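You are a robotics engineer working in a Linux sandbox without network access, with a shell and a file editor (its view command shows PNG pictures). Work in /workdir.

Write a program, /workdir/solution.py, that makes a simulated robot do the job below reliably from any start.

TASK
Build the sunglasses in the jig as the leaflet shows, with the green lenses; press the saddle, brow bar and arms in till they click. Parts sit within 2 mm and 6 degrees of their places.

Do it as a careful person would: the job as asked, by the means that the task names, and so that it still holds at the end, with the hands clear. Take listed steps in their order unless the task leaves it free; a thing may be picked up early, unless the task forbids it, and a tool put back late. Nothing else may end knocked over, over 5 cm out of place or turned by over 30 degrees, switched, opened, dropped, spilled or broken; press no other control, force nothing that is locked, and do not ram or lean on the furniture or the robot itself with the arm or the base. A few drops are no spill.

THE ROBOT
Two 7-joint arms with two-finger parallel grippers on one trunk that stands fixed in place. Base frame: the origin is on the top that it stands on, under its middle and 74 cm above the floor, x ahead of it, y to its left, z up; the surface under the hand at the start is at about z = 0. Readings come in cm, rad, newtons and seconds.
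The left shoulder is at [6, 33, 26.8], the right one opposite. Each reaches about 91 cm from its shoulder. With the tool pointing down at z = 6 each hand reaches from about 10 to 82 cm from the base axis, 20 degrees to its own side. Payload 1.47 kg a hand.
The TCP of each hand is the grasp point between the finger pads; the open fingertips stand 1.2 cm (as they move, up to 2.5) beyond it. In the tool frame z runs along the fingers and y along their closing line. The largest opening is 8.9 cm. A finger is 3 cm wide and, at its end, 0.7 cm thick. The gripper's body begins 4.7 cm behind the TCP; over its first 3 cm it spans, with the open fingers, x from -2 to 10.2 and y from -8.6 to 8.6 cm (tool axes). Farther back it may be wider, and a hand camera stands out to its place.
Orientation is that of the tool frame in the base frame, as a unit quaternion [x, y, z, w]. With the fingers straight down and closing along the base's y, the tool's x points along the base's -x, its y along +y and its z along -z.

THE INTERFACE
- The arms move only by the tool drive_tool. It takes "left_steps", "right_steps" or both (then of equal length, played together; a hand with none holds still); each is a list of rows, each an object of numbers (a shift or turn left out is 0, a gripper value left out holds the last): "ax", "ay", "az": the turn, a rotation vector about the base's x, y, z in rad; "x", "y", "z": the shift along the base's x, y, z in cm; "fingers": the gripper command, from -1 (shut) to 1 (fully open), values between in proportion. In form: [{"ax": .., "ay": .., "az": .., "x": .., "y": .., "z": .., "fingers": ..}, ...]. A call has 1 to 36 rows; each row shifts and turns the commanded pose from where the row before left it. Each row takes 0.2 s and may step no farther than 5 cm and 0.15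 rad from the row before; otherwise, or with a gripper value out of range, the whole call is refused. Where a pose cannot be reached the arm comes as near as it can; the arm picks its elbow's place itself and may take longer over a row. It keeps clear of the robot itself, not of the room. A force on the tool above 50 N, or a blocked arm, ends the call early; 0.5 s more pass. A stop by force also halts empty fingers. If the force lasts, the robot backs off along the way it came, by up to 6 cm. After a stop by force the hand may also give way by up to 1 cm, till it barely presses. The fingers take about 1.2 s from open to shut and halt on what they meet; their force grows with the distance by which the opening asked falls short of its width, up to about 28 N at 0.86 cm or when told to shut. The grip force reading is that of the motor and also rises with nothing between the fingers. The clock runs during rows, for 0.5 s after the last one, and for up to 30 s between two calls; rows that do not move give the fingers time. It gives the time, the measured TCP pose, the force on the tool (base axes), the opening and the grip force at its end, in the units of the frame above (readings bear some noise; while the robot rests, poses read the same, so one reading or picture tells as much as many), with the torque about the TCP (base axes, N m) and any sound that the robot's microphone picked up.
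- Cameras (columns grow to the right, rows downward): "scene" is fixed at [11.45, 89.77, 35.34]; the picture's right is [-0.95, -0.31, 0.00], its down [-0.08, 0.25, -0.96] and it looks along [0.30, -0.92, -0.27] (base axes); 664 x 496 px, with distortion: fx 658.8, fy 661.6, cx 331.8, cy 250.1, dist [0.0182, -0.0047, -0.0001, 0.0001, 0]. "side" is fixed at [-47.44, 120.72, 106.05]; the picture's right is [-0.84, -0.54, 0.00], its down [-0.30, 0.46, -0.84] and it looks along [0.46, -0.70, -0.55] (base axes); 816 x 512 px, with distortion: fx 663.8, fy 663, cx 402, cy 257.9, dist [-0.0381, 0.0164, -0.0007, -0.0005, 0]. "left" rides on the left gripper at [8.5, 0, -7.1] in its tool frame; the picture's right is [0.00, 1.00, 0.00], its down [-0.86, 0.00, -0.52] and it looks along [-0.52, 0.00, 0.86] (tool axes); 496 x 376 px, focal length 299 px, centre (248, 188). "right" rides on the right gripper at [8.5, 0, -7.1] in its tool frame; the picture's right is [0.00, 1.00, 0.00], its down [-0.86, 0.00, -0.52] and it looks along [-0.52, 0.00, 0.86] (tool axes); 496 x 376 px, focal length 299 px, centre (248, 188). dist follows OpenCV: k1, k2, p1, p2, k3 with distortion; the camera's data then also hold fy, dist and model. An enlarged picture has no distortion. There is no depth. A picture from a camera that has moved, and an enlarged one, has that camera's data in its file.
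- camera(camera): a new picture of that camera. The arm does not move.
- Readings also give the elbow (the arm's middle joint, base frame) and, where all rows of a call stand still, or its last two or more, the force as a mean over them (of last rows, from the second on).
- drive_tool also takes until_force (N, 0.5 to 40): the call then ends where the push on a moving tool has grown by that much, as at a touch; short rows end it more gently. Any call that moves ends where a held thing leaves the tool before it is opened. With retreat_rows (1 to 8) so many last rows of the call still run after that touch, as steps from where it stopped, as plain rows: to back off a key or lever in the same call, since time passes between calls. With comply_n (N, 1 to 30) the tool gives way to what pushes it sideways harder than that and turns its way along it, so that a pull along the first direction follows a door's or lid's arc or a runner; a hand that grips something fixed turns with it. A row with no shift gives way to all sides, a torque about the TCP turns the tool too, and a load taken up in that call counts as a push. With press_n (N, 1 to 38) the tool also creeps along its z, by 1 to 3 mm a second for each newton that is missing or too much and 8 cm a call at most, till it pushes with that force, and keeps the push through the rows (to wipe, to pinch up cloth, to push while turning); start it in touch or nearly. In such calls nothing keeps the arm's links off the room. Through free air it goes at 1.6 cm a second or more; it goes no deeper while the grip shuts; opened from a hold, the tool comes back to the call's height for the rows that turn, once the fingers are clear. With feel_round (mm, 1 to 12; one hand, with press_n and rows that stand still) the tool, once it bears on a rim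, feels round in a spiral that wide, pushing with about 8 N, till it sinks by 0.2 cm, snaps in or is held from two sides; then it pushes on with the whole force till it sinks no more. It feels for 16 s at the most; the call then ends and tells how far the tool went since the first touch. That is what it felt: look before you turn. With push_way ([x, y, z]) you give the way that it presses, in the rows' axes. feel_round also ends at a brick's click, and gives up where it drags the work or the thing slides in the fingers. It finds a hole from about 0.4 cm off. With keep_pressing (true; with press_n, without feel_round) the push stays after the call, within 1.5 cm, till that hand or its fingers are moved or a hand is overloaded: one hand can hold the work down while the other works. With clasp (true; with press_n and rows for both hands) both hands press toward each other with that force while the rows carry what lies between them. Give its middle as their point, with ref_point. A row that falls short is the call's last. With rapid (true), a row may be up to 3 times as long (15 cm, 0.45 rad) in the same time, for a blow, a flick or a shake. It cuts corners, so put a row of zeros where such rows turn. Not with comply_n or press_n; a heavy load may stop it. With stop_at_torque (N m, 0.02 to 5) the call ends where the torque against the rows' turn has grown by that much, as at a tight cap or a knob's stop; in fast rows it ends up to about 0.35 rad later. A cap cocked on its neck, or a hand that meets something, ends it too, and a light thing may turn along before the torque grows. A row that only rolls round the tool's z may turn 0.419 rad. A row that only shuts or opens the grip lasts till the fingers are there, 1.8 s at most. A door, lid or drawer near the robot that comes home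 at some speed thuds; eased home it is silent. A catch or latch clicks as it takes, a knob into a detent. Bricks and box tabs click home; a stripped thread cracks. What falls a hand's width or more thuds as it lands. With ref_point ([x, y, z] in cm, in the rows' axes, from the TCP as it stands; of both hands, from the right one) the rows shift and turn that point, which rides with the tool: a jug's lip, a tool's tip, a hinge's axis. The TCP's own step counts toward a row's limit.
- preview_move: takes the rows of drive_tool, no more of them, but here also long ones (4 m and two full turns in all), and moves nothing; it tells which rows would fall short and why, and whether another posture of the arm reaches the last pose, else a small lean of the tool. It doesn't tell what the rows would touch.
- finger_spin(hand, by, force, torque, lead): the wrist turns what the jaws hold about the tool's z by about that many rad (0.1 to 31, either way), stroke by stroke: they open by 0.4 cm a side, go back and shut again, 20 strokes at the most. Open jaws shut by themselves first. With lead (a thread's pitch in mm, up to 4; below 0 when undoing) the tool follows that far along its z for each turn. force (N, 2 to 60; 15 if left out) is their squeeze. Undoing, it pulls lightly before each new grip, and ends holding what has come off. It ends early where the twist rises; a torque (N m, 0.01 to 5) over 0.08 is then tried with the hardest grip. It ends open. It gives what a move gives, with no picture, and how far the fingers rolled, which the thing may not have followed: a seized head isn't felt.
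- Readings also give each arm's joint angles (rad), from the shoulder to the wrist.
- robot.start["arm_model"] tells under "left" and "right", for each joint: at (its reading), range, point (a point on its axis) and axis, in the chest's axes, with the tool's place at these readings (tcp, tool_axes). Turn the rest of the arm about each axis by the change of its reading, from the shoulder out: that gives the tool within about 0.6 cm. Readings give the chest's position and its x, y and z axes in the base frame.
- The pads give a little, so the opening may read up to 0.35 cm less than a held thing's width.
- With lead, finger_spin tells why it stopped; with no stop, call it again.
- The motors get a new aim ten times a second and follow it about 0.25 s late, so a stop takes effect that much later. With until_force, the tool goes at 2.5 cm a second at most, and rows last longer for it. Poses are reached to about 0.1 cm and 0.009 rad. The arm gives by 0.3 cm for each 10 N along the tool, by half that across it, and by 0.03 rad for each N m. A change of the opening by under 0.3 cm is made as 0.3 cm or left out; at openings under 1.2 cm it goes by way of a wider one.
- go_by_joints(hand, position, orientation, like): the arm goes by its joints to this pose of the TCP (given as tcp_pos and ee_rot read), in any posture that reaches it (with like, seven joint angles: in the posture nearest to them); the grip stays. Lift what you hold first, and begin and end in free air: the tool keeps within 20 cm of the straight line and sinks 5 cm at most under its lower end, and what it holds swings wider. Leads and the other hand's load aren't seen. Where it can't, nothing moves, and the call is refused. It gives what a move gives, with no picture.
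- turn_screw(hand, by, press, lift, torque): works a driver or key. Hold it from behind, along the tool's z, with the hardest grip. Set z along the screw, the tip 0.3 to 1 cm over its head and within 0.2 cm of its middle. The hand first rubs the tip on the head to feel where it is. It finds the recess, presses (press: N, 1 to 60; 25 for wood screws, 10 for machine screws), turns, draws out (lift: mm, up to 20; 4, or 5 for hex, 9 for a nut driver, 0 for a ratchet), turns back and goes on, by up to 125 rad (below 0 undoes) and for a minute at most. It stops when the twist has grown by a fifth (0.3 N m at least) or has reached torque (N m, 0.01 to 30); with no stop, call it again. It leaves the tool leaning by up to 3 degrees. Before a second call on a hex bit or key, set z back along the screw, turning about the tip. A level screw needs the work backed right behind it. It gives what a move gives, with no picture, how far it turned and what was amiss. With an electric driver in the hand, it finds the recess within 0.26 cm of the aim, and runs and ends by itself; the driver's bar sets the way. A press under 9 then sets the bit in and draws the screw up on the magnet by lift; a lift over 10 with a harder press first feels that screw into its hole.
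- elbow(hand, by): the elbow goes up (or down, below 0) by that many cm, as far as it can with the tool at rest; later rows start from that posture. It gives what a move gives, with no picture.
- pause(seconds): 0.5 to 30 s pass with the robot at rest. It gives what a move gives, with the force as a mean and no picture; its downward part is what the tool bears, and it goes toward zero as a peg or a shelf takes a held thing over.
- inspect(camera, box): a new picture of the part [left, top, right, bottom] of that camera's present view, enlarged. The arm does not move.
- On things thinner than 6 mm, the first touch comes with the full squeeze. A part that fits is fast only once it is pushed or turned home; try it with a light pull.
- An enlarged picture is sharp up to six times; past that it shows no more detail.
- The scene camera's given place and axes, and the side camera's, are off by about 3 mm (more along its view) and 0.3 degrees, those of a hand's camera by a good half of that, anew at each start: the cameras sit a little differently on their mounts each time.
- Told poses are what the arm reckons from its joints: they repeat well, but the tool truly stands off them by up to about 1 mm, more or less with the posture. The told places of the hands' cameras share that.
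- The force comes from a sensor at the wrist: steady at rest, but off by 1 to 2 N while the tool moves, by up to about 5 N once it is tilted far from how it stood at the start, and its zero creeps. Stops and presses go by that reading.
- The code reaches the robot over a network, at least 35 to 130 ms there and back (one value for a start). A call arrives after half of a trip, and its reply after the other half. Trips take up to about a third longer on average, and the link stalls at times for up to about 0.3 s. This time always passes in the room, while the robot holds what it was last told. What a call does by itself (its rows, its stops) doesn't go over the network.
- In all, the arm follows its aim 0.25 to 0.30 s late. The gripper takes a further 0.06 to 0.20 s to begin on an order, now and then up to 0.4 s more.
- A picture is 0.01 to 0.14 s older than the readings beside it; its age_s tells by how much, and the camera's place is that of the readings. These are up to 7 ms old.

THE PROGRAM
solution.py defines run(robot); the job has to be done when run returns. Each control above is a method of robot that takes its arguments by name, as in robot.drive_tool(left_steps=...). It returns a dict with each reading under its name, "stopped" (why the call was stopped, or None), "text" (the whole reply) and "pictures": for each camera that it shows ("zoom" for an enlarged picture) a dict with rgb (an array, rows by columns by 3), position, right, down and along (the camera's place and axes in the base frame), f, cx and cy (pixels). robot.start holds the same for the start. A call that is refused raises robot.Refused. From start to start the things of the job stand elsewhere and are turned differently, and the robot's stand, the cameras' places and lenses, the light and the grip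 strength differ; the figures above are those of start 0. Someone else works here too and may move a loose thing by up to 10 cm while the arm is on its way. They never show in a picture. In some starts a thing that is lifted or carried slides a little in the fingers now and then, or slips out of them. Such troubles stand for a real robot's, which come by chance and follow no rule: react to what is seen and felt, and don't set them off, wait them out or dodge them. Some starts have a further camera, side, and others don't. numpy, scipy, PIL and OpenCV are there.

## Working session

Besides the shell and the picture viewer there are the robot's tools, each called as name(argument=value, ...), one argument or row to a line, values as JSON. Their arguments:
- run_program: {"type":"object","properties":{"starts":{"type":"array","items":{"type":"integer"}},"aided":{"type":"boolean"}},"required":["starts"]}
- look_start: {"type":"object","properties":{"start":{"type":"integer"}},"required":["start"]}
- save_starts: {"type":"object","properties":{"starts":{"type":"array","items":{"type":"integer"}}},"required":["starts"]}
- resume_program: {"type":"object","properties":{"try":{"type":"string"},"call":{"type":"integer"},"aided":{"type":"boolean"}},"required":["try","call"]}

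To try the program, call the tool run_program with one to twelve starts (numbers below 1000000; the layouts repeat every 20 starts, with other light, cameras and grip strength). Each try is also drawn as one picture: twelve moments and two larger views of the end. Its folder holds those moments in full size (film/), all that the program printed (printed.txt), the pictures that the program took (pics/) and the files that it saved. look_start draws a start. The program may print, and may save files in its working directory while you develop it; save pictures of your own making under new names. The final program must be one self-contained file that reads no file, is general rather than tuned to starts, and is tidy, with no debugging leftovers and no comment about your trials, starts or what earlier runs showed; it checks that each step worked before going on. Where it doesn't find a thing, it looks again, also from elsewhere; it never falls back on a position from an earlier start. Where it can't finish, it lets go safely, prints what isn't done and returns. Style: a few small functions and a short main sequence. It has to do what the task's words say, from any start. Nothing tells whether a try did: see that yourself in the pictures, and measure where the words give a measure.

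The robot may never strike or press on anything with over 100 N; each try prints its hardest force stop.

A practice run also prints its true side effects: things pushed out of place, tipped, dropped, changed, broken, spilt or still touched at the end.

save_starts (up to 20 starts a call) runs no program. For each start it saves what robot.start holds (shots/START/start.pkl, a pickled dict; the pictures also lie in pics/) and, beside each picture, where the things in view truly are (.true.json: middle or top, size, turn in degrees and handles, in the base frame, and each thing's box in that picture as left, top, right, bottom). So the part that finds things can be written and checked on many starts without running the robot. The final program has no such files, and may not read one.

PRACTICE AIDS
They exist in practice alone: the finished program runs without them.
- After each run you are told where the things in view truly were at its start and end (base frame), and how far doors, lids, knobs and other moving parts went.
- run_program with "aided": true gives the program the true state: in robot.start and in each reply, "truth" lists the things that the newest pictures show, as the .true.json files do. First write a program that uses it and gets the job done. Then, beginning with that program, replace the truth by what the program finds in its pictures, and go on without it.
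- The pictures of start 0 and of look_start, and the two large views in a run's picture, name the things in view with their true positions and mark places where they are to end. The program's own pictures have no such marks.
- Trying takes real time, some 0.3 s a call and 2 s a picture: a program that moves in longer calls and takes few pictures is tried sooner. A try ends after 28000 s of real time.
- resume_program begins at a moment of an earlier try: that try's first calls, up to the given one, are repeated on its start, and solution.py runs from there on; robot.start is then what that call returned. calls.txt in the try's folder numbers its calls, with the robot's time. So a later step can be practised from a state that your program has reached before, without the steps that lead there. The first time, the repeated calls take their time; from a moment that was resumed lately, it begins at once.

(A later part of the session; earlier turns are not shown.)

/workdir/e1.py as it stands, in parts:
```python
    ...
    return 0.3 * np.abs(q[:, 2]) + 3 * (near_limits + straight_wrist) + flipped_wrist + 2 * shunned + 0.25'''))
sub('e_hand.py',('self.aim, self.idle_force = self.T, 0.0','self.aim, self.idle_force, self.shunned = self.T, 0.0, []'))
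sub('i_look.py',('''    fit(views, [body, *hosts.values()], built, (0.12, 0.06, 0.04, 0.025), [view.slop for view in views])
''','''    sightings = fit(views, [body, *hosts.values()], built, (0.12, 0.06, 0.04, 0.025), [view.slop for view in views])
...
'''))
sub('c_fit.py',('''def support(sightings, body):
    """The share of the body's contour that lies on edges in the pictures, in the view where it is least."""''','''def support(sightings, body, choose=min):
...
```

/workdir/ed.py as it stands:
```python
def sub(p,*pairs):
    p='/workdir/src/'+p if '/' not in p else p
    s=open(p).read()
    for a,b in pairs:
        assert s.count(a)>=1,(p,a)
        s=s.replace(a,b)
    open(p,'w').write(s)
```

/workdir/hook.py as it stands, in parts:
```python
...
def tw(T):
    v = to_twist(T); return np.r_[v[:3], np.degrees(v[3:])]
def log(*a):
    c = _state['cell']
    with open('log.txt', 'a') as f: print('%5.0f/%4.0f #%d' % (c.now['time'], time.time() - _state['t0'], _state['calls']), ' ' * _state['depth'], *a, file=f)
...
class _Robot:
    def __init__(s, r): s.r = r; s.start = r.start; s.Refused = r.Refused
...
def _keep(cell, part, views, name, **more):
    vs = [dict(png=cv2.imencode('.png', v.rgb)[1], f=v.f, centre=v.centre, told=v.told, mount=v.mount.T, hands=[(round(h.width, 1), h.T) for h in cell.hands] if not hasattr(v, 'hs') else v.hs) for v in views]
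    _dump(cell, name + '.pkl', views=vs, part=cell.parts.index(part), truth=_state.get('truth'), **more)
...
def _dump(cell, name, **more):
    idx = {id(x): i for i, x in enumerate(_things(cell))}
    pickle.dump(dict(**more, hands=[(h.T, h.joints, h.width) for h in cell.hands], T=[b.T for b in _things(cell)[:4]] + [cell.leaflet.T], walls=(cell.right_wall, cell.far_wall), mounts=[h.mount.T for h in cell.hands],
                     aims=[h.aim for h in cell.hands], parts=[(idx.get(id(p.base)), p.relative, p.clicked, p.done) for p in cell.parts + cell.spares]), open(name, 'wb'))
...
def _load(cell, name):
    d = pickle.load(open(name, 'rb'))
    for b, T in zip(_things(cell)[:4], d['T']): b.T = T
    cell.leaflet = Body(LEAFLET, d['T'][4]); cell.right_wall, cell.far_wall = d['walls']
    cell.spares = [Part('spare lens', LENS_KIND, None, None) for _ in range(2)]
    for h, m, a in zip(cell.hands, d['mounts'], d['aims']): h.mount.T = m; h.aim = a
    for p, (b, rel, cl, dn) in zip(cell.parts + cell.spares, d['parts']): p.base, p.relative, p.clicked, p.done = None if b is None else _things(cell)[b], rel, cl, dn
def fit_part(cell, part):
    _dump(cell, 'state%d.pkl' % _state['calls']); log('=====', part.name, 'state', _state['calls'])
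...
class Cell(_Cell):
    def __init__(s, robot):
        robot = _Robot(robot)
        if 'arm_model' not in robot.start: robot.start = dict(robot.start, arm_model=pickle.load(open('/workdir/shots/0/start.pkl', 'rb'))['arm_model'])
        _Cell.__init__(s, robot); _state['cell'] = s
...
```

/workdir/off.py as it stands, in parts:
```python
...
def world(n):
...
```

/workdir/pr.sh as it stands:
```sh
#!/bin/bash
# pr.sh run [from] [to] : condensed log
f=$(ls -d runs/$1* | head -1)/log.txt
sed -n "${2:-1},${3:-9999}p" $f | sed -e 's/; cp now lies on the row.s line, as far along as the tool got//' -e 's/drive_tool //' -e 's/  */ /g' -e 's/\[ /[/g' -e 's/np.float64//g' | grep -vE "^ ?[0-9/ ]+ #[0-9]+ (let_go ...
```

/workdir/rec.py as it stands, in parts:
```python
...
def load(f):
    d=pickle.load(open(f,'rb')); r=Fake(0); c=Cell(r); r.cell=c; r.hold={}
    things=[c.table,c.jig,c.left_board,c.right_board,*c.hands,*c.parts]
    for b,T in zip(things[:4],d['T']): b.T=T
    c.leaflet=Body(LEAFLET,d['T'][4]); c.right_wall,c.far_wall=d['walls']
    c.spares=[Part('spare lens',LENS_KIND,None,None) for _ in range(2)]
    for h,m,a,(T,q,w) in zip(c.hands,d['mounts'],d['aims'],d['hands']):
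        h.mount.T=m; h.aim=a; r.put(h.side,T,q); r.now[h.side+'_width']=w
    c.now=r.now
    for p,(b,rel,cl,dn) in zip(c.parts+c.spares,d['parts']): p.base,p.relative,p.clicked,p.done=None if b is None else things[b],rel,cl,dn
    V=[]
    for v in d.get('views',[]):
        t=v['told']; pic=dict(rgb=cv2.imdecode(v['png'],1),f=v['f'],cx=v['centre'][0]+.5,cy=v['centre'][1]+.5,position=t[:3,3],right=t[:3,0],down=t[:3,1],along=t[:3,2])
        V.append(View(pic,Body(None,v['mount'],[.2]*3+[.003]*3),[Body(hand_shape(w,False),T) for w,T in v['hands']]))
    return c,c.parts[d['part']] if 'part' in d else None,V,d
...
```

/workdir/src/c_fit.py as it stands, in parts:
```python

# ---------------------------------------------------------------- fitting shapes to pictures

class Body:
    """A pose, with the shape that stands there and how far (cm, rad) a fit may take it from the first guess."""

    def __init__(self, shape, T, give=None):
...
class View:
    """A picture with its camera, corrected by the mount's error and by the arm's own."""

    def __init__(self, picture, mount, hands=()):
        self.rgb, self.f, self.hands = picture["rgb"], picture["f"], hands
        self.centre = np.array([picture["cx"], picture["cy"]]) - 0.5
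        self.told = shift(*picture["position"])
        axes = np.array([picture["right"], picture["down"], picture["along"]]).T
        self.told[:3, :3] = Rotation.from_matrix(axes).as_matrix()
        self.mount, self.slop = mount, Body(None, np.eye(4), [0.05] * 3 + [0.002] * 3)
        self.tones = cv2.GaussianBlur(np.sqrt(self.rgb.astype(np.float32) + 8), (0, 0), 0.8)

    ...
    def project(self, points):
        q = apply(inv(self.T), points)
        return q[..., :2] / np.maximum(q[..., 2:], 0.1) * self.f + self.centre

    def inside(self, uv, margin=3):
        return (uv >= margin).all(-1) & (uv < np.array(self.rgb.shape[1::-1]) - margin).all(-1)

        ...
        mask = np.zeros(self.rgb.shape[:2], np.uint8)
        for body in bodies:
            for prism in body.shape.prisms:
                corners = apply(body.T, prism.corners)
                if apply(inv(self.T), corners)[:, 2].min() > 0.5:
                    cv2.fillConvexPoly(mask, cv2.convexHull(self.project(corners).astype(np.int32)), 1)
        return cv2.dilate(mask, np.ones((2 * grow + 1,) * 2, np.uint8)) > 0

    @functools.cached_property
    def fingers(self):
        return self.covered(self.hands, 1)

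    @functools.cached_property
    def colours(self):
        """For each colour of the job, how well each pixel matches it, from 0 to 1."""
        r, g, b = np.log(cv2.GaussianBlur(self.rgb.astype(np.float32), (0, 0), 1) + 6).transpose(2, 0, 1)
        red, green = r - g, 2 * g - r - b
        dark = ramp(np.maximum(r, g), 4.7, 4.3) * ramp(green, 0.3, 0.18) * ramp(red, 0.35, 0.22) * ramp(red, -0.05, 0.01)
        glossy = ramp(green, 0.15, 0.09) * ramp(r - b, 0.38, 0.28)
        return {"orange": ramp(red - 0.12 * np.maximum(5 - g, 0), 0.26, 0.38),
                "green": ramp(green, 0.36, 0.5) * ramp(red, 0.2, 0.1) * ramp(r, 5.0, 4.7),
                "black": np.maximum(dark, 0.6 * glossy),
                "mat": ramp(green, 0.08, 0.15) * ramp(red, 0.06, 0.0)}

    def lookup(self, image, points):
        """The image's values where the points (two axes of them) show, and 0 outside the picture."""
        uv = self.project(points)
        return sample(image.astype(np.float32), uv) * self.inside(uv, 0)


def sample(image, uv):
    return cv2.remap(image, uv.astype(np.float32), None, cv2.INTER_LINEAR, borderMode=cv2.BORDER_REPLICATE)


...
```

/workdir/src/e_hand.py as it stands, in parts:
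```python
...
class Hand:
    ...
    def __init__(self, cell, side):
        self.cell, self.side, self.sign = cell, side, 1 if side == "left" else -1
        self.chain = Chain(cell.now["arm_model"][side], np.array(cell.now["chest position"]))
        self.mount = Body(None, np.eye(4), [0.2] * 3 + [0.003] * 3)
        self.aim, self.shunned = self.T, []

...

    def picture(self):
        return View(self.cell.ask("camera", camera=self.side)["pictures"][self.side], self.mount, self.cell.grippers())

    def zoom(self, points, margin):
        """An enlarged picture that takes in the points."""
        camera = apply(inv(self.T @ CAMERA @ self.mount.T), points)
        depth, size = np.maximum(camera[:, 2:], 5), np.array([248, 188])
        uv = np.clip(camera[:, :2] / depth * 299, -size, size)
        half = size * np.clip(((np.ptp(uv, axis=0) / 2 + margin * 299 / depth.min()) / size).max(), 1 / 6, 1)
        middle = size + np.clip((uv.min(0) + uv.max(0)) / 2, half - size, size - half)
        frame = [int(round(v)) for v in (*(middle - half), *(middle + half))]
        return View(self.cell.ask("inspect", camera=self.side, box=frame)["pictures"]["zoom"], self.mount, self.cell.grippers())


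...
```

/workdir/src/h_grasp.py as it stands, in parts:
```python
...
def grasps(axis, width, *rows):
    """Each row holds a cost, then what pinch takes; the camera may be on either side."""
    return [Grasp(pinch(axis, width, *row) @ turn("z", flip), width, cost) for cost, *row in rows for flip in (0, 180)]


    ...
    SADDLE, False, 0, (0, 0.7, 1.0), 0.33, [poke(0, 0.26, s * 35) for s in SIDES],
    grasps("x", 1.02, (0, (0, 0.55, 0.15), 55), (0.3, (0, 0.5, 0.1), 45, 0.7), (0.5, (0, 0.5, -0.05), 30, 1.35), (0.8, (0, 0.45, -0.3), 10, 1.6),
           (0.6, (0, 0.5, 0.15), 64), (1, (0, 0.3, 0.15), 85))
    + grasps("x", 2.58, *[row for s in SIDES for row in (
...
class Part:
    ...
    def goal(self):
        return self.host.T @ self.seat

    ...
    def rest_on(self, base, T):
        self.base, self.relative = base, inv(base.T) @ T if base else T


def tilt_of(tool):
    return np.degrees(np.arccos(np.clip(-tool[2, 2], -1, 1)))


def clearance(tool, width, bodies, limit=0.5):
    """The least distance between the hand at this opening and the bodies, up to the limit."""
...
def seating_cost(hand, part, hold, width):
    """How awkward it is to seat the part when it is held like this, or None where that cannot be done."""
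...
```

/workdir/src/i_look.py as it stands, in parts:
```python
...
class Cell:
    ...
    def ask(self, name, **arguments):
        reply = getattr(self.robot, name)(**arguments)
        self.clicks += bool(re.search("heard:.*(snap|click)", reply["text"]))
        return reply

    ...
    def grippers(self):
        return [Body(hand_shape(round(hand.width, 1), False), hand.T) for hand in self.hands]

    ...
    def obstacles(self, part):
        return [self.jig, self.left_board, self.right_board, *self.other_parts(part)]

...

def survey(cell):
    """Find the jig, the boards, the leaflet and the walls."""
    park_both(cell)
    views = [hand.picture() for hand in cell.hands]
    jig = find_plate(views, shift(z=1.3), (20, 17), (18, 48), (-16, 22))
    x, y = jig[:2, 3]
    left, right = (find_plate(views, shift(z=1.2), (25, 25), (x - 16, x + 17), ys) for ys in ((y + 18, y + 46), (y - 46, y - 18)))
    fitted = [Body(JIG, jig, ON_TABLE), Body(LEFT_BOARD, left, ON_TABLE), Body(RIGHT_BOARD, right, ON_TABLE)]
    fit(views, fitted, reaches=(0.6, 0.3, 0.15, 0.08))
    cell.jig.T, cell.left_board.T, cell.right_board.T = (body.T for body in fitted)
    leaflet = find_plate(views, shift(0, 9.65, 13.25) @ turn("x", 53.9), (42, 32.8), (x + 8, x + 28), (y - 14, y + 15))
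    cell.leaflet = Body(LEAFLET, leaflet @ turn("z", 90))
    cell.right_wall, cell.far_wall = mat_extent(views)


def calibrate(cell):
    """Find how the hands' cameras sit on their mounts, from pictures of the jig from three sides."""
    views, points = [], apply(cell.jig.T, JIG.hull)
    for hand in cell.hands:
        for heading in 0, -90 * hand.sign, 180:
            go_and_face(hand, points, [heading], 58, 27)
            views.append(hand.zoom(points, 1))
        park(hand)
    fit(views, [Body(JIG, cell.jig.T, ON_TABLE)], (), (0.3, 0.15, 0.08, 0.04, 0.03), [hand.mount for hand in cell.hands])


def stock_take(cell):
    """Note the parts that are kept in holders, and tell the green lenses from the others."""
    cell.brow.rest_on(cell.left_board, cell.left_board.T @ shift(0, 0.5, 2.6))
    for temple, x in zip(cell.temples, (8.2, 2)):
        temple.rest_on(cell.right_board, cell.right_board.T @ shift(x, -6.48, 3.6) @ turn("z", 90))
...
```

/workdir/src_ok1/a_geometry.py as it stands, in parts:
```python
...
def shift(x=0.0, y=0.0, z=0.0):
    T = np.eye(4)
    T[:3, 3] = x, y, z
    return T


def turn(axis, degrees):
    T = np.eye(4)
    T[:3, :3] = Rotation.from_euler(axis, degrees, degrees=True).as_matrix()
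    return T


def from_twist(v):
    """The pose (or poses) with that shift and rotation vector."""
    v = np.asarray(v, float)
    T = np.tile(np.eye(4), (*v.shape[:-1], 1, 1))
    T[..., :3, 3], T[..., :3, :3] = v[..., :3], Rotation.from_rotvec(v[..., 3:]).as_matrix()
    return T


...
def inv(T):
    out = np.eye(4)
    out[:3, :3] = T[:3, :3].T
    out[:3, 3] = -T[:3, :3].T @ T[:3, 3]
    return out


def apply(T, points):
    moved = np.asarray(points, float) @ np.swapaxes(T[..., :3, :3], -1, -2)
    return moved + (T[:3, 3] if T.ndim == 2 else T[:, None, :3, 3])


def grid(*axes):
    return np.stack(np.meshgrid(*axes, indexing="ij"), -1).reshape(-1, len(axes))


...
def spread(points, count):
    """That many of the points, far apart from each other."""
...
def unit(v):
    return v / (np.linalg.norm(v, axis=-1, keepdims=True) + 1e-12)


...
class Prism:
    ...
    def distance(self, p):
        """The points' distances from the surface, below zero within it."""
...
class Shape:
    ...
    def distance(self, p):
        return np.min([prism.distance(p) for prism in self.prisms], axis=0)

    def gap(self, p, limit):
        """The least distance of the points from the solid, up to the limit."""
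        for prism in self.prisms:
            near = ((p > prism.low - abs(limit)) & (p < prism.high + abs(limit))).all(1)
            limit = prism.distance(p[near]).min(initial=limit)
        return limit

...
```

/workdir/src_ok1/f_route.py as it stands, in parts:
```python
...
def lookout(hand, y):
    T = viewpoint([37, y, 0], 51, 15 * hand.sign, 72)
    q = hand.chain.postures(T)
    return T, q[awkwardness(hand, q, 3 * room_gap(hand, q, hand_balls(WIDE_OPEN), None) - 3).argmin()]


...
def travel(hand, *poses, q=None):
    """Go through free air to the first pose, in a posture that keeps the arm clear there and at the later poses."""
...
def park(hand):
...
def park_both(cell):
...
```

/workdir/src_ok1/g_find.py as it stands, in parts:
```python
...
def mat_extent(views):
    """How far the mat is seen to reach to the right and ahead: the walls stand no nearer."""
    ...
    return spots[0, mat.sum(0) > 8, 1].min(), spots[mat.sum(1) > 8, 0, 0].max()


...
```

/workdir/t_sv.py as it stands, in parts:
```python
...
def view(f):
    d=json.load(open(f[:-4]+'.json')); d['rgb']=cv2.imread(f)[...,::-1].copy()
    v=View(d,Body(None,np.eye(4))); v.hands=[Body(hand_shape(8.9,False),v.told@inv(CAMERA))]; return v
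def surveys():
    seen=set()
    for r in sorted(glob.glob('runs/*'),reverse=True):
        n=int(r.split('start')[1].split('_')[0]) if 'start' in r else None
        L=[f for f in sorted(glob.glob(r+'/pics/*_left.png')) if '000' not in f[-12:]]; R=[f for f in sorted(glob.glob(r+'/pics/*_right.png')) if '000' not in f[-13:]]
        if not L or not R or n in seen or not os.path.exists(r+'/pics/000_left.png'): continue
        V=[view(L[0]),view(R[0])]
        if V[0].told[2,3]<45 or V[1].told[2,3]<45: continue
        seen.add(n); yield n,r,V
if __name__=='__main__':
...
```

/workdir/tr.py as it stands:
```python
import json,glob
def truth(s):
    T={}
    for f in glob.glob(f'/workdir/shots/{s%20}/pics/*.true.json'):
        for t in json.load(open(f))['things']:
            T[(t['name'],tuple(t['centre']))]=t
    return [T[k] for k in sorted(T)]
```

```bash
cd /workdir && for s in 160 166 168; do n=$(grep -n "===== nose saddle" runs/043_start$s/log.txt | head -1 | cut -d: -f1); m=$(grep -n "===== brow" runs/043_start$s/log.txt | head -1 | cut -d: -f1); echo "--- $s"; W=200 ./pr.sh 043_start$s $n $m | grep -vE "push|settle|observer|>>"; done
```

```text
--- 160
 213/ 209 #146 ===== nose saddle state 146
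 228/ 218 #154 seen d021_saddle [0.83] (array([39.61, 20.94, 1.47]), 'low 1.16', array([0.05, -0.01, -0.03, -0.29, 0.16, 0.01]))
 228/ 220 #154 left grasp 1 w1.02 open 2.42 tilt 17
 236/ 224 #158 coverage 1.00 d022_ready
 241/ 227 #160 width 1.04
 255/ 241 #169 meas d023_saddle [0.66] moved [0.01 0.17 0.04 -1.4 0.21 0.04] vs seat [-0.03 0.9 6.53 -1.53 0.2 -0.2 ] jig [-0.01 -0.03 -0.02 0.03] 0.73/108 | 0.62/75 0.68/101
 255/ 241 #169 hand_over nose saddle
 255/ 241 #169 plan_hand_over nose saddle
 255/ 241 #169 None
 255/ 241 #169 put_down nose saddle
 276/ 259 #179 !!!!! TROUBLE the nose saddle could not be gripped in a way that suits its seat
 276/ 259 #179 survey 
 280/ 262 #183 jig [35.98 0.49 -89.97] L [35.97 33.32 -105.75] R [33.33 -28.3 -88.17] leaf [54. 1. -2.] -59.0 75.0
 280/ 262 #183 ===== nose saddle state 183
 287/ 267 #187 seen d024_saddle [0.73] (array([22.94, -0.03, 0.44]), 'low 0.12', array([-0.03, -0.38, -0.48, 18.14, 0.8 , 0.19]))
 287/ 267 #187 right grasp 0 w1.02 open 2.42 tilt 17
 294/ 271 #191 coverage 0.98 d025_ready
 298/ 273 #193 width 0.96
 314/ 287 #203 meas d026_saddle [0.7] moved [0.07 -0.03 -0.13 0.23 0.04 0.22] vs seat [0.02 0.7 6.44 0.16 -0.19 0.36] jig [0.02 0.02 -0.02 0.02] 0.72/113 0.67/208 | 0.67/95 0.65/161
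 317/ 291 #207 meas d027_saddle [0.75] moved [-0.02 0.01 0.02 -0.02 0.07 -0.07] vs seat [0.02 0.76 1.02 -0.19 -0.07 -0.24] jig [0.01 -0.01 0.01 0.03] 0.72/62 0.77/50 | 0.70/158 0.66/78
 320/ 296 #211 meas d028_saddle [0.65] moved [-0. -0.15 -0.12 -18.22 0.01 0.01] vs seat [-0.01 -0.1 0.06 -18.51 -0.05 -0.09] jig [0. 0.01 0.03 0.02] 0.65/58 0.80/44 | 0.62/110 0.51/48
 324/ 301 #216 meas d029_saddle [0.74] moved [-0.02 0.09 0.12 18.38 -0.08 0.22] vs seat [0.04 0.76 1.06 18.81 -0.21 0.41] jig [0.04 0.01 -0.02 -0.02] 0.70/74 0.39/36 | 0.66/112 0.65/106
 326/ 304 #219 meas d030_saddle [0.73] moved [0.01 0.02 0.01 -0.6 0.01 -0.1 ] vs seat [-0.02 0.71 1.05 -0.44 0.19 0.04] jig [-0.04 -0.01 0.01 -0.05] 0.71/61 0.80/48 | 0.66/150 0.64/79
 332/ 313 #227 meas d031_saddle [0.7] moved [0.05 0.01 -0. -0.71 0.02 -0. ] vs seat [0.04 0.02 0.08 -0.77 0.29 0.03] jig [0. 0.02 0.01 0.05] 0.66/55 0.82/56 | 0.69/78 0.54/3
 336/ 316 #230 press nose saddle
 358/ 333 #249 meas d032_saddle [0.84] moved [-0. -0.02 -0.05 0.48 -0.22 1.04] vs seat [-0.01 -0. 0.02 -0.38 0.1 1.1 ] jig [-0.02 -0.03 0.02 -0.04] 0.80/4 0.78/44 | 0.78/104 0.70/93
 358/ 333 #249 ===== brow bar state 249
--- 166
 212/ 209 #141 ===== nose saddle state 141
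 234/ 221 #150 seen d021_saddle [0.8] (array([48.96, 33.44, 1.54]), 'low 1.22', array([-0.03, 0.08, -0.03, 0.46, 0.05, -1.31]))
 234/ 226 #150 left grasp 9 w1.02 open 2.42 tilt 8
 249/ 234 #155 coverage 0.99 d022_ready
 253/ 237 #157 width 1.06
 255/ 239 #159 hand_over nose saddle
 255/ 239 #159 plan_hand_over nose saddle
 255/ 240 #159 None
 255/ 240 #159 put_down nose saddle
 269/ 251 #165 !!!!! TROUBLE the nose saddle could not be gripped in a way that suits its seat
 269/ 251 #165 survey 
 273/ 255 #169 jig [35.85 10.5 -90.02] L [37.78 39.48 -86.68] R [32.88 -16.66 -102.91] leaf [53. 15. -2.] -49.0 74.0
 273/ 255 #169 ===== nose saddle state 169
 281/ 260 #173 seen d023_saddle [0.79] (array([23.02, 1.87, 0.35]), 'low 0.05', array([-0.13, -0.21, -0.2 , 8.15, 2.85, 0.9 ]))
 281/ 260 #173 left grasp 1 w1.02 open 2.42 tilt 17
 294/ 267 #178 coverage 0.99 d024_ready
 297/ 269 #180 width 1.06
 312/ 285 #189 meas d025_saddle [0.7] moved [-0.03 -0.09 0.03 -0.1 0.12 -0.47] vs seat [0.02 0.66 6.5 -0.05 0.44 -0.58] jig [-0.05 -0.07 0.02 -0. ] 0.71/134 | 0.58/73 0.59/133
 315/ 289 #193 meas d026_saddle [0.67] moved [0. -0.06 0.03 0.39 0.02 -0.31] vs seat [-0.03 0.69 0.92 0.37 -0.1 -0.22] jig [-0.05 -0.05 0.01 -0.02] 0.30/30 0.57/95 | 0.66/85 0.62/209
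 322/ 299 #201 meas d027_saddle [0.65] moved [-0.02 -0.12 -0.02 0.17 -0.31 0.13] vs seat [0.01 -0.06 0.11 0.11 -0.37 0.28] jig [0. -0.01 0.04 -0.02] 0.36/37 0.61/94 | 0.58/48 0.56/200
 326/ 302 #204 press nose saddle
 350/ 320 #224 meas d028_saddle [0.8] moved [-0.02 0.1 -0.11 -0.55 0.45 -0.84] vs seat [-0.01 -0. 0.02 -0.34 0.04 -0.46] jig [0.02 0.07 -0.03 0.07] 0.88/19 0.75/52 | 0.80/106 0.71/101
 350/ 320 #224 ===== brow bar state 224
--- 168
 206/ 203 #139 ===== nose saddle state 139
 222/ 212 #147 seen d021_saddle [0.82] (array([48.91, 36.54, 1.5 ]), 'low 1.04', array([0.04, 0.01, 0.02, 0.01, -0.45, 0.34]))
 222/ 212 #147 left grasp 0 w1.02 open 2.42 tilt 15
 228/ 215 #151 coverage 1.00 d022_ready
 232/ 217 #153 width 1.04
 245/ 230 #163 meas d023_saddle [0.59] moved [-0.01 0.14 -0.02 -0.69 -0.09 0.01] vs seat [0.01 0.91 6.48 -1.05 0.1 0.02] jig [-0.04 -0.01 -0.03 0.1 ] 0.64/204 0.72/108 | 0.62/127 0.55/98
 245/ 230 #163 hand_over nose saddle
 245/ 230 #163 plan_hand_over nose saddle
 245/ 231 #163 None
 245/ 231 #163 put_down nose saddle
 266/ 247 #173 !!!!! TROUBLE the nose saddle could not be gripped in a way that suits its seat
 266/ 247 #173 survey 
 270/ 250 #177 jig [35.92 0.6 -90.02] L [37.6 30.6 -88.65] R [31.61 -28.84 -91.26] leaf [54. 1. 2.] -59.0 75.0
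 270/ 250 #177 ===== nose saddle state 177
 275/ 254 #181 seen d024_saddle [0.35, 0.84] (array([25.48, 0.08, 0.34]), 'low 0.03', array([-0.18, -0.29, -0.94, 18.26, -5.4 , -3.05]))
 275/ 255 #181 right grasp 1 w1.02 open 2.42 tilt 17
 284/ 260 #185 coverage 0.99 d025_ready
 288/ 262 #187 width 0.99
 302/ 274 #197 meas d026_saddle [0.65] moved [0.01 -0.11 0.01 -1.15 0.18 -0.11] vs seat [-0.1 0.61 6.57 -0.91 -0.2 0.14] jig [0.01 0.02 0. 0.09] 0.75/109 | 0.61/126 0.56/86
 305/ 278 #201 meas d027_saddle [0.68] moved [-0.03 -0.01 -0.01 0.65 -0.01 -0.28] vs seat [-0.09 0.71 1.03 1.03 -0.14 0.01] jig [0.01 0.03 0.06 -0. ] 0.65/70 0.37/48 | 0.54/113 0.64/88
 308/ 282 #205 meas d028_saddle [0.6] moved [0.04 0.01 -0.02 -0.8 0.15 -0.45] vs seat [-0.02 0.03 0.11 -0.88 -0.06 -0.52] jig [0. -0.01 0.04 0.08] 0.67/58 0.39/41 | 0.66/107 0.50/85
 312/ 285 #208 press nose saddle
 335/ 305 #226 meas d029_saddle [0.79] moved [0.02 -0.01 -0.01 0.7 -0.1 0.55] vs seat [-0.01 0. 0.03 -0.36 -0.07 -0.04] jig [0.02 -0.02 -0.03 -0.04] 0.70/4 0.78/46 | 0.72/106 0.70/96
 335/ 305 #226 ===== brow bar state 226
```

```bash
cd /workdir && r=runs/043_start172; python - <<'E'
import cv2,numpy as np
r='/workdir/runs/043_start172/'
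a=cv2.imread(r+'d025_saddle.jpg'); b=cv2.imread(r+'d026_ready.jpg'); c=cv2.imread(r+'d027_saddle.jpg')
print(a.shape,b.shape)
im=np.vstack([a,np.hstack([b,c[:,:c.shape[1]//2]])]); cv2.imwrite('/workdir/v/a.png',im)
E
sed -n 180,186p $r/calls.txt | cut -c1-300; ls $r/film
```

```text
(564, 1488, 3) (564, 744, 3)
180 284.8 s go_by_joints
181 286.6 s drive_tool
182 286.6 s inspect
183 287.8 s drive_tool
184 288.8 s drive_tool
185 291.4 s go_by_joints
186 293.3 s drive_tool
00_0s.png
01_20s.png
02_40s.png
03_61s.png
04_92s.png
05_114s.png
06_145s.png
07_172s.png
08_205s.png
09_243s.png
10_287s.png
11_323s.png
```

View /workdir/v/a.png

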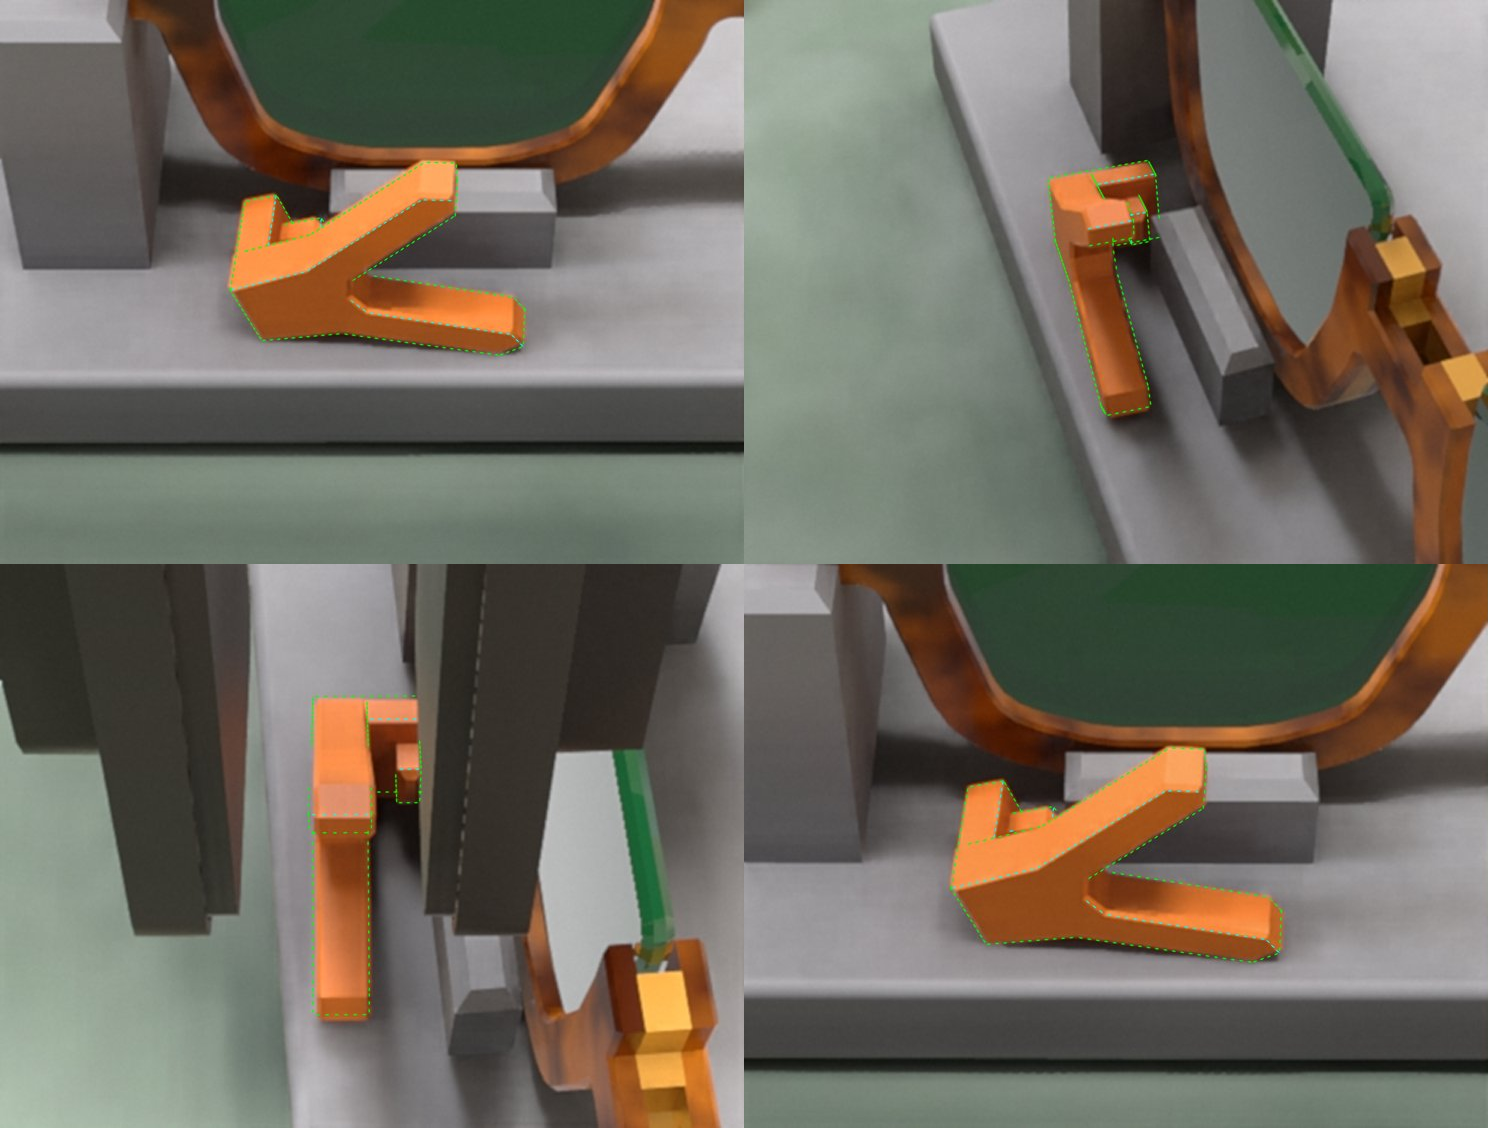

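```bash
cd /workdir && cat > t_a.py <<'E'
from rec import *
c,p,V,d=load('runs/043_start160/r023.pkl')
h=c.hands[0]
print('width',h.width)
obs=c.obstacles(p)
for k,g in enumerate(p.kind.grasps[:12:2]):
    row=[]
    for dy,dz in (0,0),(-.1,0),(-.2,0),(0,-.1),(0,-.2),(0.1,0),(0,.1):
        tool=p.goal@shift(0,dy,dz)@g.T
        row.append(min(clearance(shift(z=p.kind.entry-.05)@tool,w,obs) for w in (g.width,g.width+1)))
    print(2*k,np.array(row), 'home', clearance(p.goal@g.T,g.width,obs))
for k in 0,1:
  g=p.kind.grasps[k]
  for hand in c.hands:
    print(k,hand.side,seating_cost(hand,p,inv(g.T),g.width), tilt_of(p.goal@g.T))
print(tw(p.relative@p.kind.grasps[1].T))
E
python t_a.py; grep -h "grasp [0-9]* w1.02" runs/04[03]*/log.txt runs/040*/printed.txt | awk '{print $(NF-7),$(NF-5),$NF}' | tr '\n' ';'; echo;  for f in runs/043*/log.txt runs/040*/printed.txt; do grep -m1 "meas.*saddle" $f | cut -d'm' -f3 | cut -c1-70; done
```

```text
width 1.04
0 [ 0.15  0.07 -0.01  0.09  0.04  0.23  0.21] home 0.015531149199498794
2 [-0.01 -0.09 -0.16 -0.05 -0.09  0.08  0.06] home -0.09467086885714071
4 [ 0.08 -0.01 -0.09  0.08  0.08  0.18  0.12] home 0.08232058975270795
6 [ 0.16  0.06 -0.03  0.17  0.17  0.26  0.17] home 0.16591379186397104
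8 [ 0.15  0.06 -0.02  0.1   0.06  0.23  0.19] home 0.03489254855003354
10 [-0.55 -0.55 -0.55 -0.58 -0.68 -0.55 -0.55] home -0.7625723617936275
0 left 0.11087377343242942 54.84038771760876
0 right 0.11099451883245018 54.84038771760876
1 left 0.0008717038414277678 54.84038771760876
1 right 0.0015423664603296417 54.84038771760876
[ 0.03 -0.   -0.01 -0.   -0.    0.  ]
left 1 17;right 0 17;left 1 17;left 5 42;left 1 17;left 9 8;left 1 17;left 0 15;right 1 17;left 1 18;left 0 17;left 0 18;array([-0. -0.77, -0.64]));array([-0. -0.74, -0.67]));
oved [ 0.01  0.17  0.04 -1.4   0.21  0.04] vs seat [-0.03  0.9   6.53 
oved [ 0.01  0.13 -0.04 -0.47  0.15  0.45] vs seat [-0.04  0.85  6.46 
oved [ 0.03 -0.04 -0.03 -0.26  0.09 -0.02] vs seat [ 0.07  0.68  6.46 
oved [ 0.02 -0.01  0.06 -1.04  0.11  0.51] vs seat [ 0.03  0.71  6.6  
oved [-0.03 -0.09  0.03 -0.1   0.12 -0.47] vs seat [ 0.02  0.66  6.5  
oved [-0.01  0.14 -0.02 -0.69 -0.09  0.01] vs seat [ 0.01  0.91  6.48 
oved [-0.04 -0.01 -0.06 -0.62  0.03  0.16] vs seat [-0.01  0.76  6.42 
oved [ 0.02 -0.05  0.03 -0.92  0.01  0.3 ] vs seat [ 0.    0.65  6.53 
oved [ 0.    0.03  0.01 -0.02  0.    0.21] vs seat [-0.06  0.79  6.54 
oved [ 0.02  0.02  0.03 -0.23  0.02 -0.12] vs seat [ 0.03  0.72  6.54 
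```

```bash
cd /workdir && cp -r src src_ok2 && python - <<'E'
from ed import sub
sub('c_fit.py',
('''    def __init__(self, picture, mount, hands=()):
        self.rgb, self.f, self.hands = picture["rgb"], picture["f"], hands
''','''    def __init__(self, picture, mount, cast, hands):
        self.rgb, self.f, self.cast, self.hands = picture["rgb"], picture["f"], cast, hands
'''),
('''    @functools.cached_property
    def colours(self):
        """For each colour of the job, how well each pixel matches it, from 0 to 1."""
        r, g, b = np.log(cv2.GaussianBlur(self.rgb.astype(np.float32), (0, 0), 1) + 6).transpose(2, 0, 1)
''','''    @functools.cached_property
    def levels(self):
        return np.log(cv2.GaussianBlur(self.rgb.astype(np.float32), (0, 0), 1) + 6)

    def find_cast(self):
        """How the camera tints and brightens the strip of mat in front of the robot."""
        uv = self.project(grid(np.arange(12, 18.0), np.arange(-40, 45.0), (0,)))
        levels = sample(self.levels, uv[None, self.inside(uv)])[0]
        return (np.median(levels - levels[:, 1:2], axis=0) + np.median(levels[:, 1]) - MAT_LEVELS).astype(np.float32)

    @functools.cached_property
    def colours(self):
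        """For each colour of the job, how well each pixel matches it, from 0 to 1."""
        r, g, b = (self.levels - self.cast).transpose(2, 0, 1)
'''),
('''# ---------------------------------------------------------------- fitting shapes to pictures
''','''# ---------------------------------------------------------------- fitting shapes to pictures

MAT_LEVELS = (5.02, 5.1, 4.96)

'''))
sub('e_hand.py',
('self.aim, self.shunned = self.T, []','self.aim, self.cast, self.shunned = self.T, 0, []'),
('''    def picture(self):
        return View(self.cell.ask("camera", camera=self.side)["pictures"][self.side], self.mount, self.cell.grippers())
''','''    def view(self, picture):
        return View(picture, self.mount, self.cast, self.cell.grippers())

    def picture(self):
        return self.view(self.cell.ask("camera", camera=self.side)["pictures"][self.side])
'''),
('''        return View(self.cell.ask("inspect", camera=self.side, box=frame)["pictures"]["zoom"], self.mount, self.cell.grippers())''',
'''        return self.view(self.cell.ask("inspect", camera=self.side, box=frame)["pictures"]["zoom"])'''))
sub('i_look.py',
('''def survey(cell):
    """Find the jig, the boards, the leaflet and the walls."""
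    park_both(cell)
    views = [hand.picture() for hand in cell.hands]
    jig =''','''def map_table(cell, views):
    jig ='''),
('''    cell.right_wall, cell.far_wall = mat_extent(views)
''','''    cell.right_wall, cell.far_wall = mat_extent(views)


def survey(cell):
    """Find the jig, the boards, the leaflet and the walls, from over the middle of the table too if need be."""
    park_both(cell)
    views = [hand.picture() for hand in cell.hands]
    for hand, view in zip(cell.hands, views):
        hand.cast = view.cast = view.find_cast()
    try:
        map_table(cell, views)
    except Trouble:
        for hand in cell.hands:
            travel(hand, lookout(hand, 9 * hand.sign)[0])
            views.append(hand.picture())
            park(hand)
        map_table(cell, views)
'''))
sub('h_grasp.py',('(0, (0, 0.55, 0.15), 55)','(0, (0, 0.58, 0.15), 58)'),('(0.6, (0, 0.5, 0.15), 64)','(0.6, (0, 0.56, 0.15), 64)'))
s=open('t_sv.py').read()
s=s.replace("v=View(d,Body(None,np.eye(4))); v.hands","v=View(d,Body(None,np.eye(4)),0,()); v.hands").replace("        seen.add(n); yield","        for v in V: v.cast=v.find_cast()\n        seen.add(n); yield")
open('t_sv.py','w').write(s)
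s=open('rec.py').read().replace("[.2]*3+[.003]*3),[Body","[.2]*3+[.003]*3),v.get('cast',0),[Body").replace("    c.now=r.now\n","    c.now=r.now\n    for h,k in zip(c.hands,d.get('casts',(0,0))): h.cast=k\n")
open('rec.py','w').write(s)
s=open('hook.py').read().replace("told=v.told,","told=v.told, cast=v.cast,").replace("mounts=[h.mount.T for h in cell.hands],","mounts=[h.mount.T for h in cell.hands], casts=[h.cast for h in cell.hands],").replace("h.mount.T = m; h.aim = a\n","h.mount.T = m; h.aim = a\n    for h, k in zip(cell.hands, d.get('casts', (0, 0))): h.cast = k\n")
open('hook.py','w').write(s)
E
python t_sv.py | awk '{print $1,$(NF-9),$(NF-8),$(NF-7),$(NF-6),$(NF-5),$(NF-4),$(NF-3),$(NF-2),$(NF-1),$NF}' | cut -c1-60 | paste - - - | column -t -s$'\t'
```

```text
bash: column: command not found
```

```bash
cd /workdir && python t_sv.py | sed 's/\[ */[/g; s/  */ /g' | awk '{print}' | sed -n '1,6p;17,22p;36,44p'; cat > t_a.py <<'E'
from t_sv import *
C=np.array([[v.cast for v in V] for n,r,V in surveys()])
print(C.mean(0),C.std(0),C.min(0),C.max(0))
E
python t_a.py
```

```text
177 043 1.74 [0 0 -2] 1.16 [0 0 0] 0.91 [0 0 0] 0.47 [0 1 -1] [-60. 39.]
172 043 1.65 [0 0 2] 0.97 [0 0 0] 0.88 [0 0 -2] 0.51 [0 0 -1] [-60. 38.]
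168 043 1.64 [0 0 2] 1.23 [1 0 1] 0.88 [0 0 -1] 0.51 [0 1 -2] [-60. 39.]
166 043 1.72 [0 0 2] 0.90 [1 0 -1] 1.18 [0 0 -1] 0.53 [0 0 -1] [-59. 38.]
165 043 1.77 [0 0 -2] 1.05 [0 0 1] 0.89 [0 0 -2] 0.55 [0 0 2] [-60. 39.]
163 043 1.84 [0 0 2] 0.78 [1 0 -1] 1.15 [0 0 -2] 0.48 [0 1 0] [-60. 39.]
115 036 1.74 [0 0 2] 0.98 [0 1 1] 0.92 [0 0 -2] 0.49 [0 1 2] [-59. 39.]
112 036 1.62 [0 0 2] 0.99 [0 0 0] 0.85 [0 0 -2] 0.48 [1 0 -1] [-60. 39.]
106 036 1.73 [0 0 2] 0.83 [0 0 -1] 0.87 [0 0 -1] 0.49 [0 1 -1] [-59. 39.]
101 036 1.59 [0 0 -2] 1.34 [1 0 0] 0.87 [0 0 1] 0.48 [0 1 1] [-60. 38.]
0 027 1.71 [0 0 -2] 1.10 [0 0 2] 0.91 [0 0 0] 0.51 [0 1 2] [-60. 39.]
59 020 1.70 [0 0 2] 1.11 [0 1 -3] 1.04 [-1 1 -1] 0.56 [-1 0 2] [-59. 39.]
27 019 1.66 [0 0 2] 1.21 [0 0 -1] 0.87 [1 -1 1] 0.72 [0 0 0] [-60. 38.]
26 019 1.58 [0 0 2] 0.75 [1 0 -1] 1.34 [0 0 -1] 0.40 [-1 0 -1] [-59. 38.]
25 019 1.78 [0 0 2] 0.99 [0 0 1] 1.16 [-1 0 -2] 0.50 [0 0 2] [-60. 39.]
24 019 1.71 [0 0 2] 1.17 [0 0 1] 0.94 [-1 0 2] 0.55 [-1 0 1] [-59. 39.]
23 019 1.56 [0 0 2] 0.73 [0 -1 -1] 1.25 [-1 0 2] 0.50 [0 0 0] [-60. 39.]
22 019 1.71 [0 0 2] 1.05 [0 1 1] 1.15 [0 0 -1] 0.63 [0 1 1] [-59. 39.]
21 019 1.71 [0 0 -2] 1.22 [1 0 0] 1.25 [-1 0 1] 0.43 [0 1 1] [-59. 39.]
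20 019 1.72 [0 0 -2] 1.00 [0 0 -2] 1.07 [0 0 0] 0.57 [0 1 -2] [-60. 39.]
[[-0.03 -0.04 -0.04]
 [ 0.01  0.01  0.  ]] [[0.1  0.09 0.09]
 [0.1  0.1  0.1 ]] [[-0.32 -0.28 -0.27]
 [-0.26 -0.28 -0.3 ]] [[0.21 0.21 0.21]
 [0.2  0.2  0.21]]
```

```bash
cd /workdir && cat > gen_drops.py <<'E'
"""quasi-static drops: plausible fallen poses"""
from off import *
def stage(n,k):
    c=world(n)
    for p in c.parts[:k]: p.rest_on(p.host,p.goal); p.done=True
    return c,c.parts[k]
def mass(shape):
    P=np.random.default_rng(0).uniform(shape.low,shape.high,(20000,3)); P=P[shape.distance(P)<0]; m=P.mean(0); Q=P-m
    return m,np.eye(3)*(Q**2).sum(1).mean()-Q.T@Q/len(Q)
def drop(c,p,T,mu=0.5):
    m,I=mass(p.shape); Ii=np.linalg.inv(I); pts=np.r_[spread(p.shape.points,260),p.shape.hull]
    prisms=[(inv(b.T),b.T,pr) for b in c.obstacles(p) for pr in b.shape.prisms if b.shape.gap(apply(inv(b.T),T[None,:3,3]),40)<22]
    def contacts(P):
        out=[(i,-P[i,2],np.array([0,0,1.])) for i in np.flatnonzero(P[:,2]<0)]; last=None
        for Ti,Tb,pr in prisms:
            if Tb is not last: L=apply(Ti,P); last=Tb; lo,hi=L.min(0),L.max(0)
            if (lo>pr.high).any() or (hi<pr.low).any(): continue
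            near=np.flatnonzero(((L>pr.low)&(L<pr.high)).all(1))
            if not len(near): continue
            d=pr.distance(L[near]); near=near[d<0]; d=d[d<0]
            if not len(near): continue
            g=unit(np.stack([pr.distance(L[near]+1e-3*e)-d for e in np.eye(3)],1))@Tb[:3,:3].T
            out+=list(zip(near,-d,g))
        return out
    hist=[]
    for step in range(1500):
        P0=apply(T,pts); T=shift(z=-0.04)@T
        for it in range(2):
            P=apply(T,pts); C=sorted(contacts(P),key=lambda e:-e[1])
            if not C: break
            if len(C)>8: C=[C[i] for i in np.r_[0,1,np.random.choice(len(C),6,replace=False)]]
            for i,d,nn in C:
                for fr in 0,1:
                    q=apply(T,pts[i]); com=apply(T,m); r=q-com; W=T[:3,:3]@Ii@T[:3,:3].T
                    if not fr: v=nn; e=d-(q-P[i])@nn
                    else: t=P0[i]-q; t-=nn*(t@nn); e=np.linalg.norm(t); v=unit(t)
                    if e<=1e-6: break
                    a=np.cross(r,v); lam=e/(1+a@W@a)
                    if fr: lam=min(lam,mu*ln)
                    ln=lam
                    T=shift(*com)@from_twist(np.r_[lam*v,lam*W@a])@shift(*-com)@T
        hist.append(apply(T,p.shape.hull))
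        if step>40 and np.abs(hist[-1]-hist[-40]).max()<0.04: break
    return T
if __name__=='__main__':
    seed=int(sys.argv[1]); rng=np.random.default_rng(seed); out=[]
    for i in range(int(sys.argv[2])):
        n=int(rng.integers(20)); k=i%7; c,p=stage(n,k)
        s=rng.random()**.7; xy=(1-s)*apply(p.T,p.shape.middle)[:2]+s*apply(p.goal,p.shape.middle)[:2]+rng.normal(0,3,2)
        T=from_twist(np.r_[0,0,0,Rotation.random(random_state=rng).as_rotvec()])
        if k in (0,4,5,6): T=turn('z',rng.uniform(0,360))@turn('y',rng.normal(0,15))@turn('x',rng.uniform(0,360))
        T=shift(*xy,0)@T@shift(*-p.shape.middle); T=shift(z=6.6-apply(T,p.shape.points)[:,2].min())@T
        out.append((n,k,drop(c,p,T))); pickle.dump(out,open('v/drops%d.pkl'%seed,'wb'))
E
(timeout 560 python gen_drops.py 1 105 & timeout 560 python gen_drops.py 2 105; wait) 2>&1 | tail; python -c "
import pickle
print([len(pickle.load(open('/workdir/v/drops%d.pkl'%s,'rb'))) for s in (1,2)])"
```

```text
[105, 105]
```

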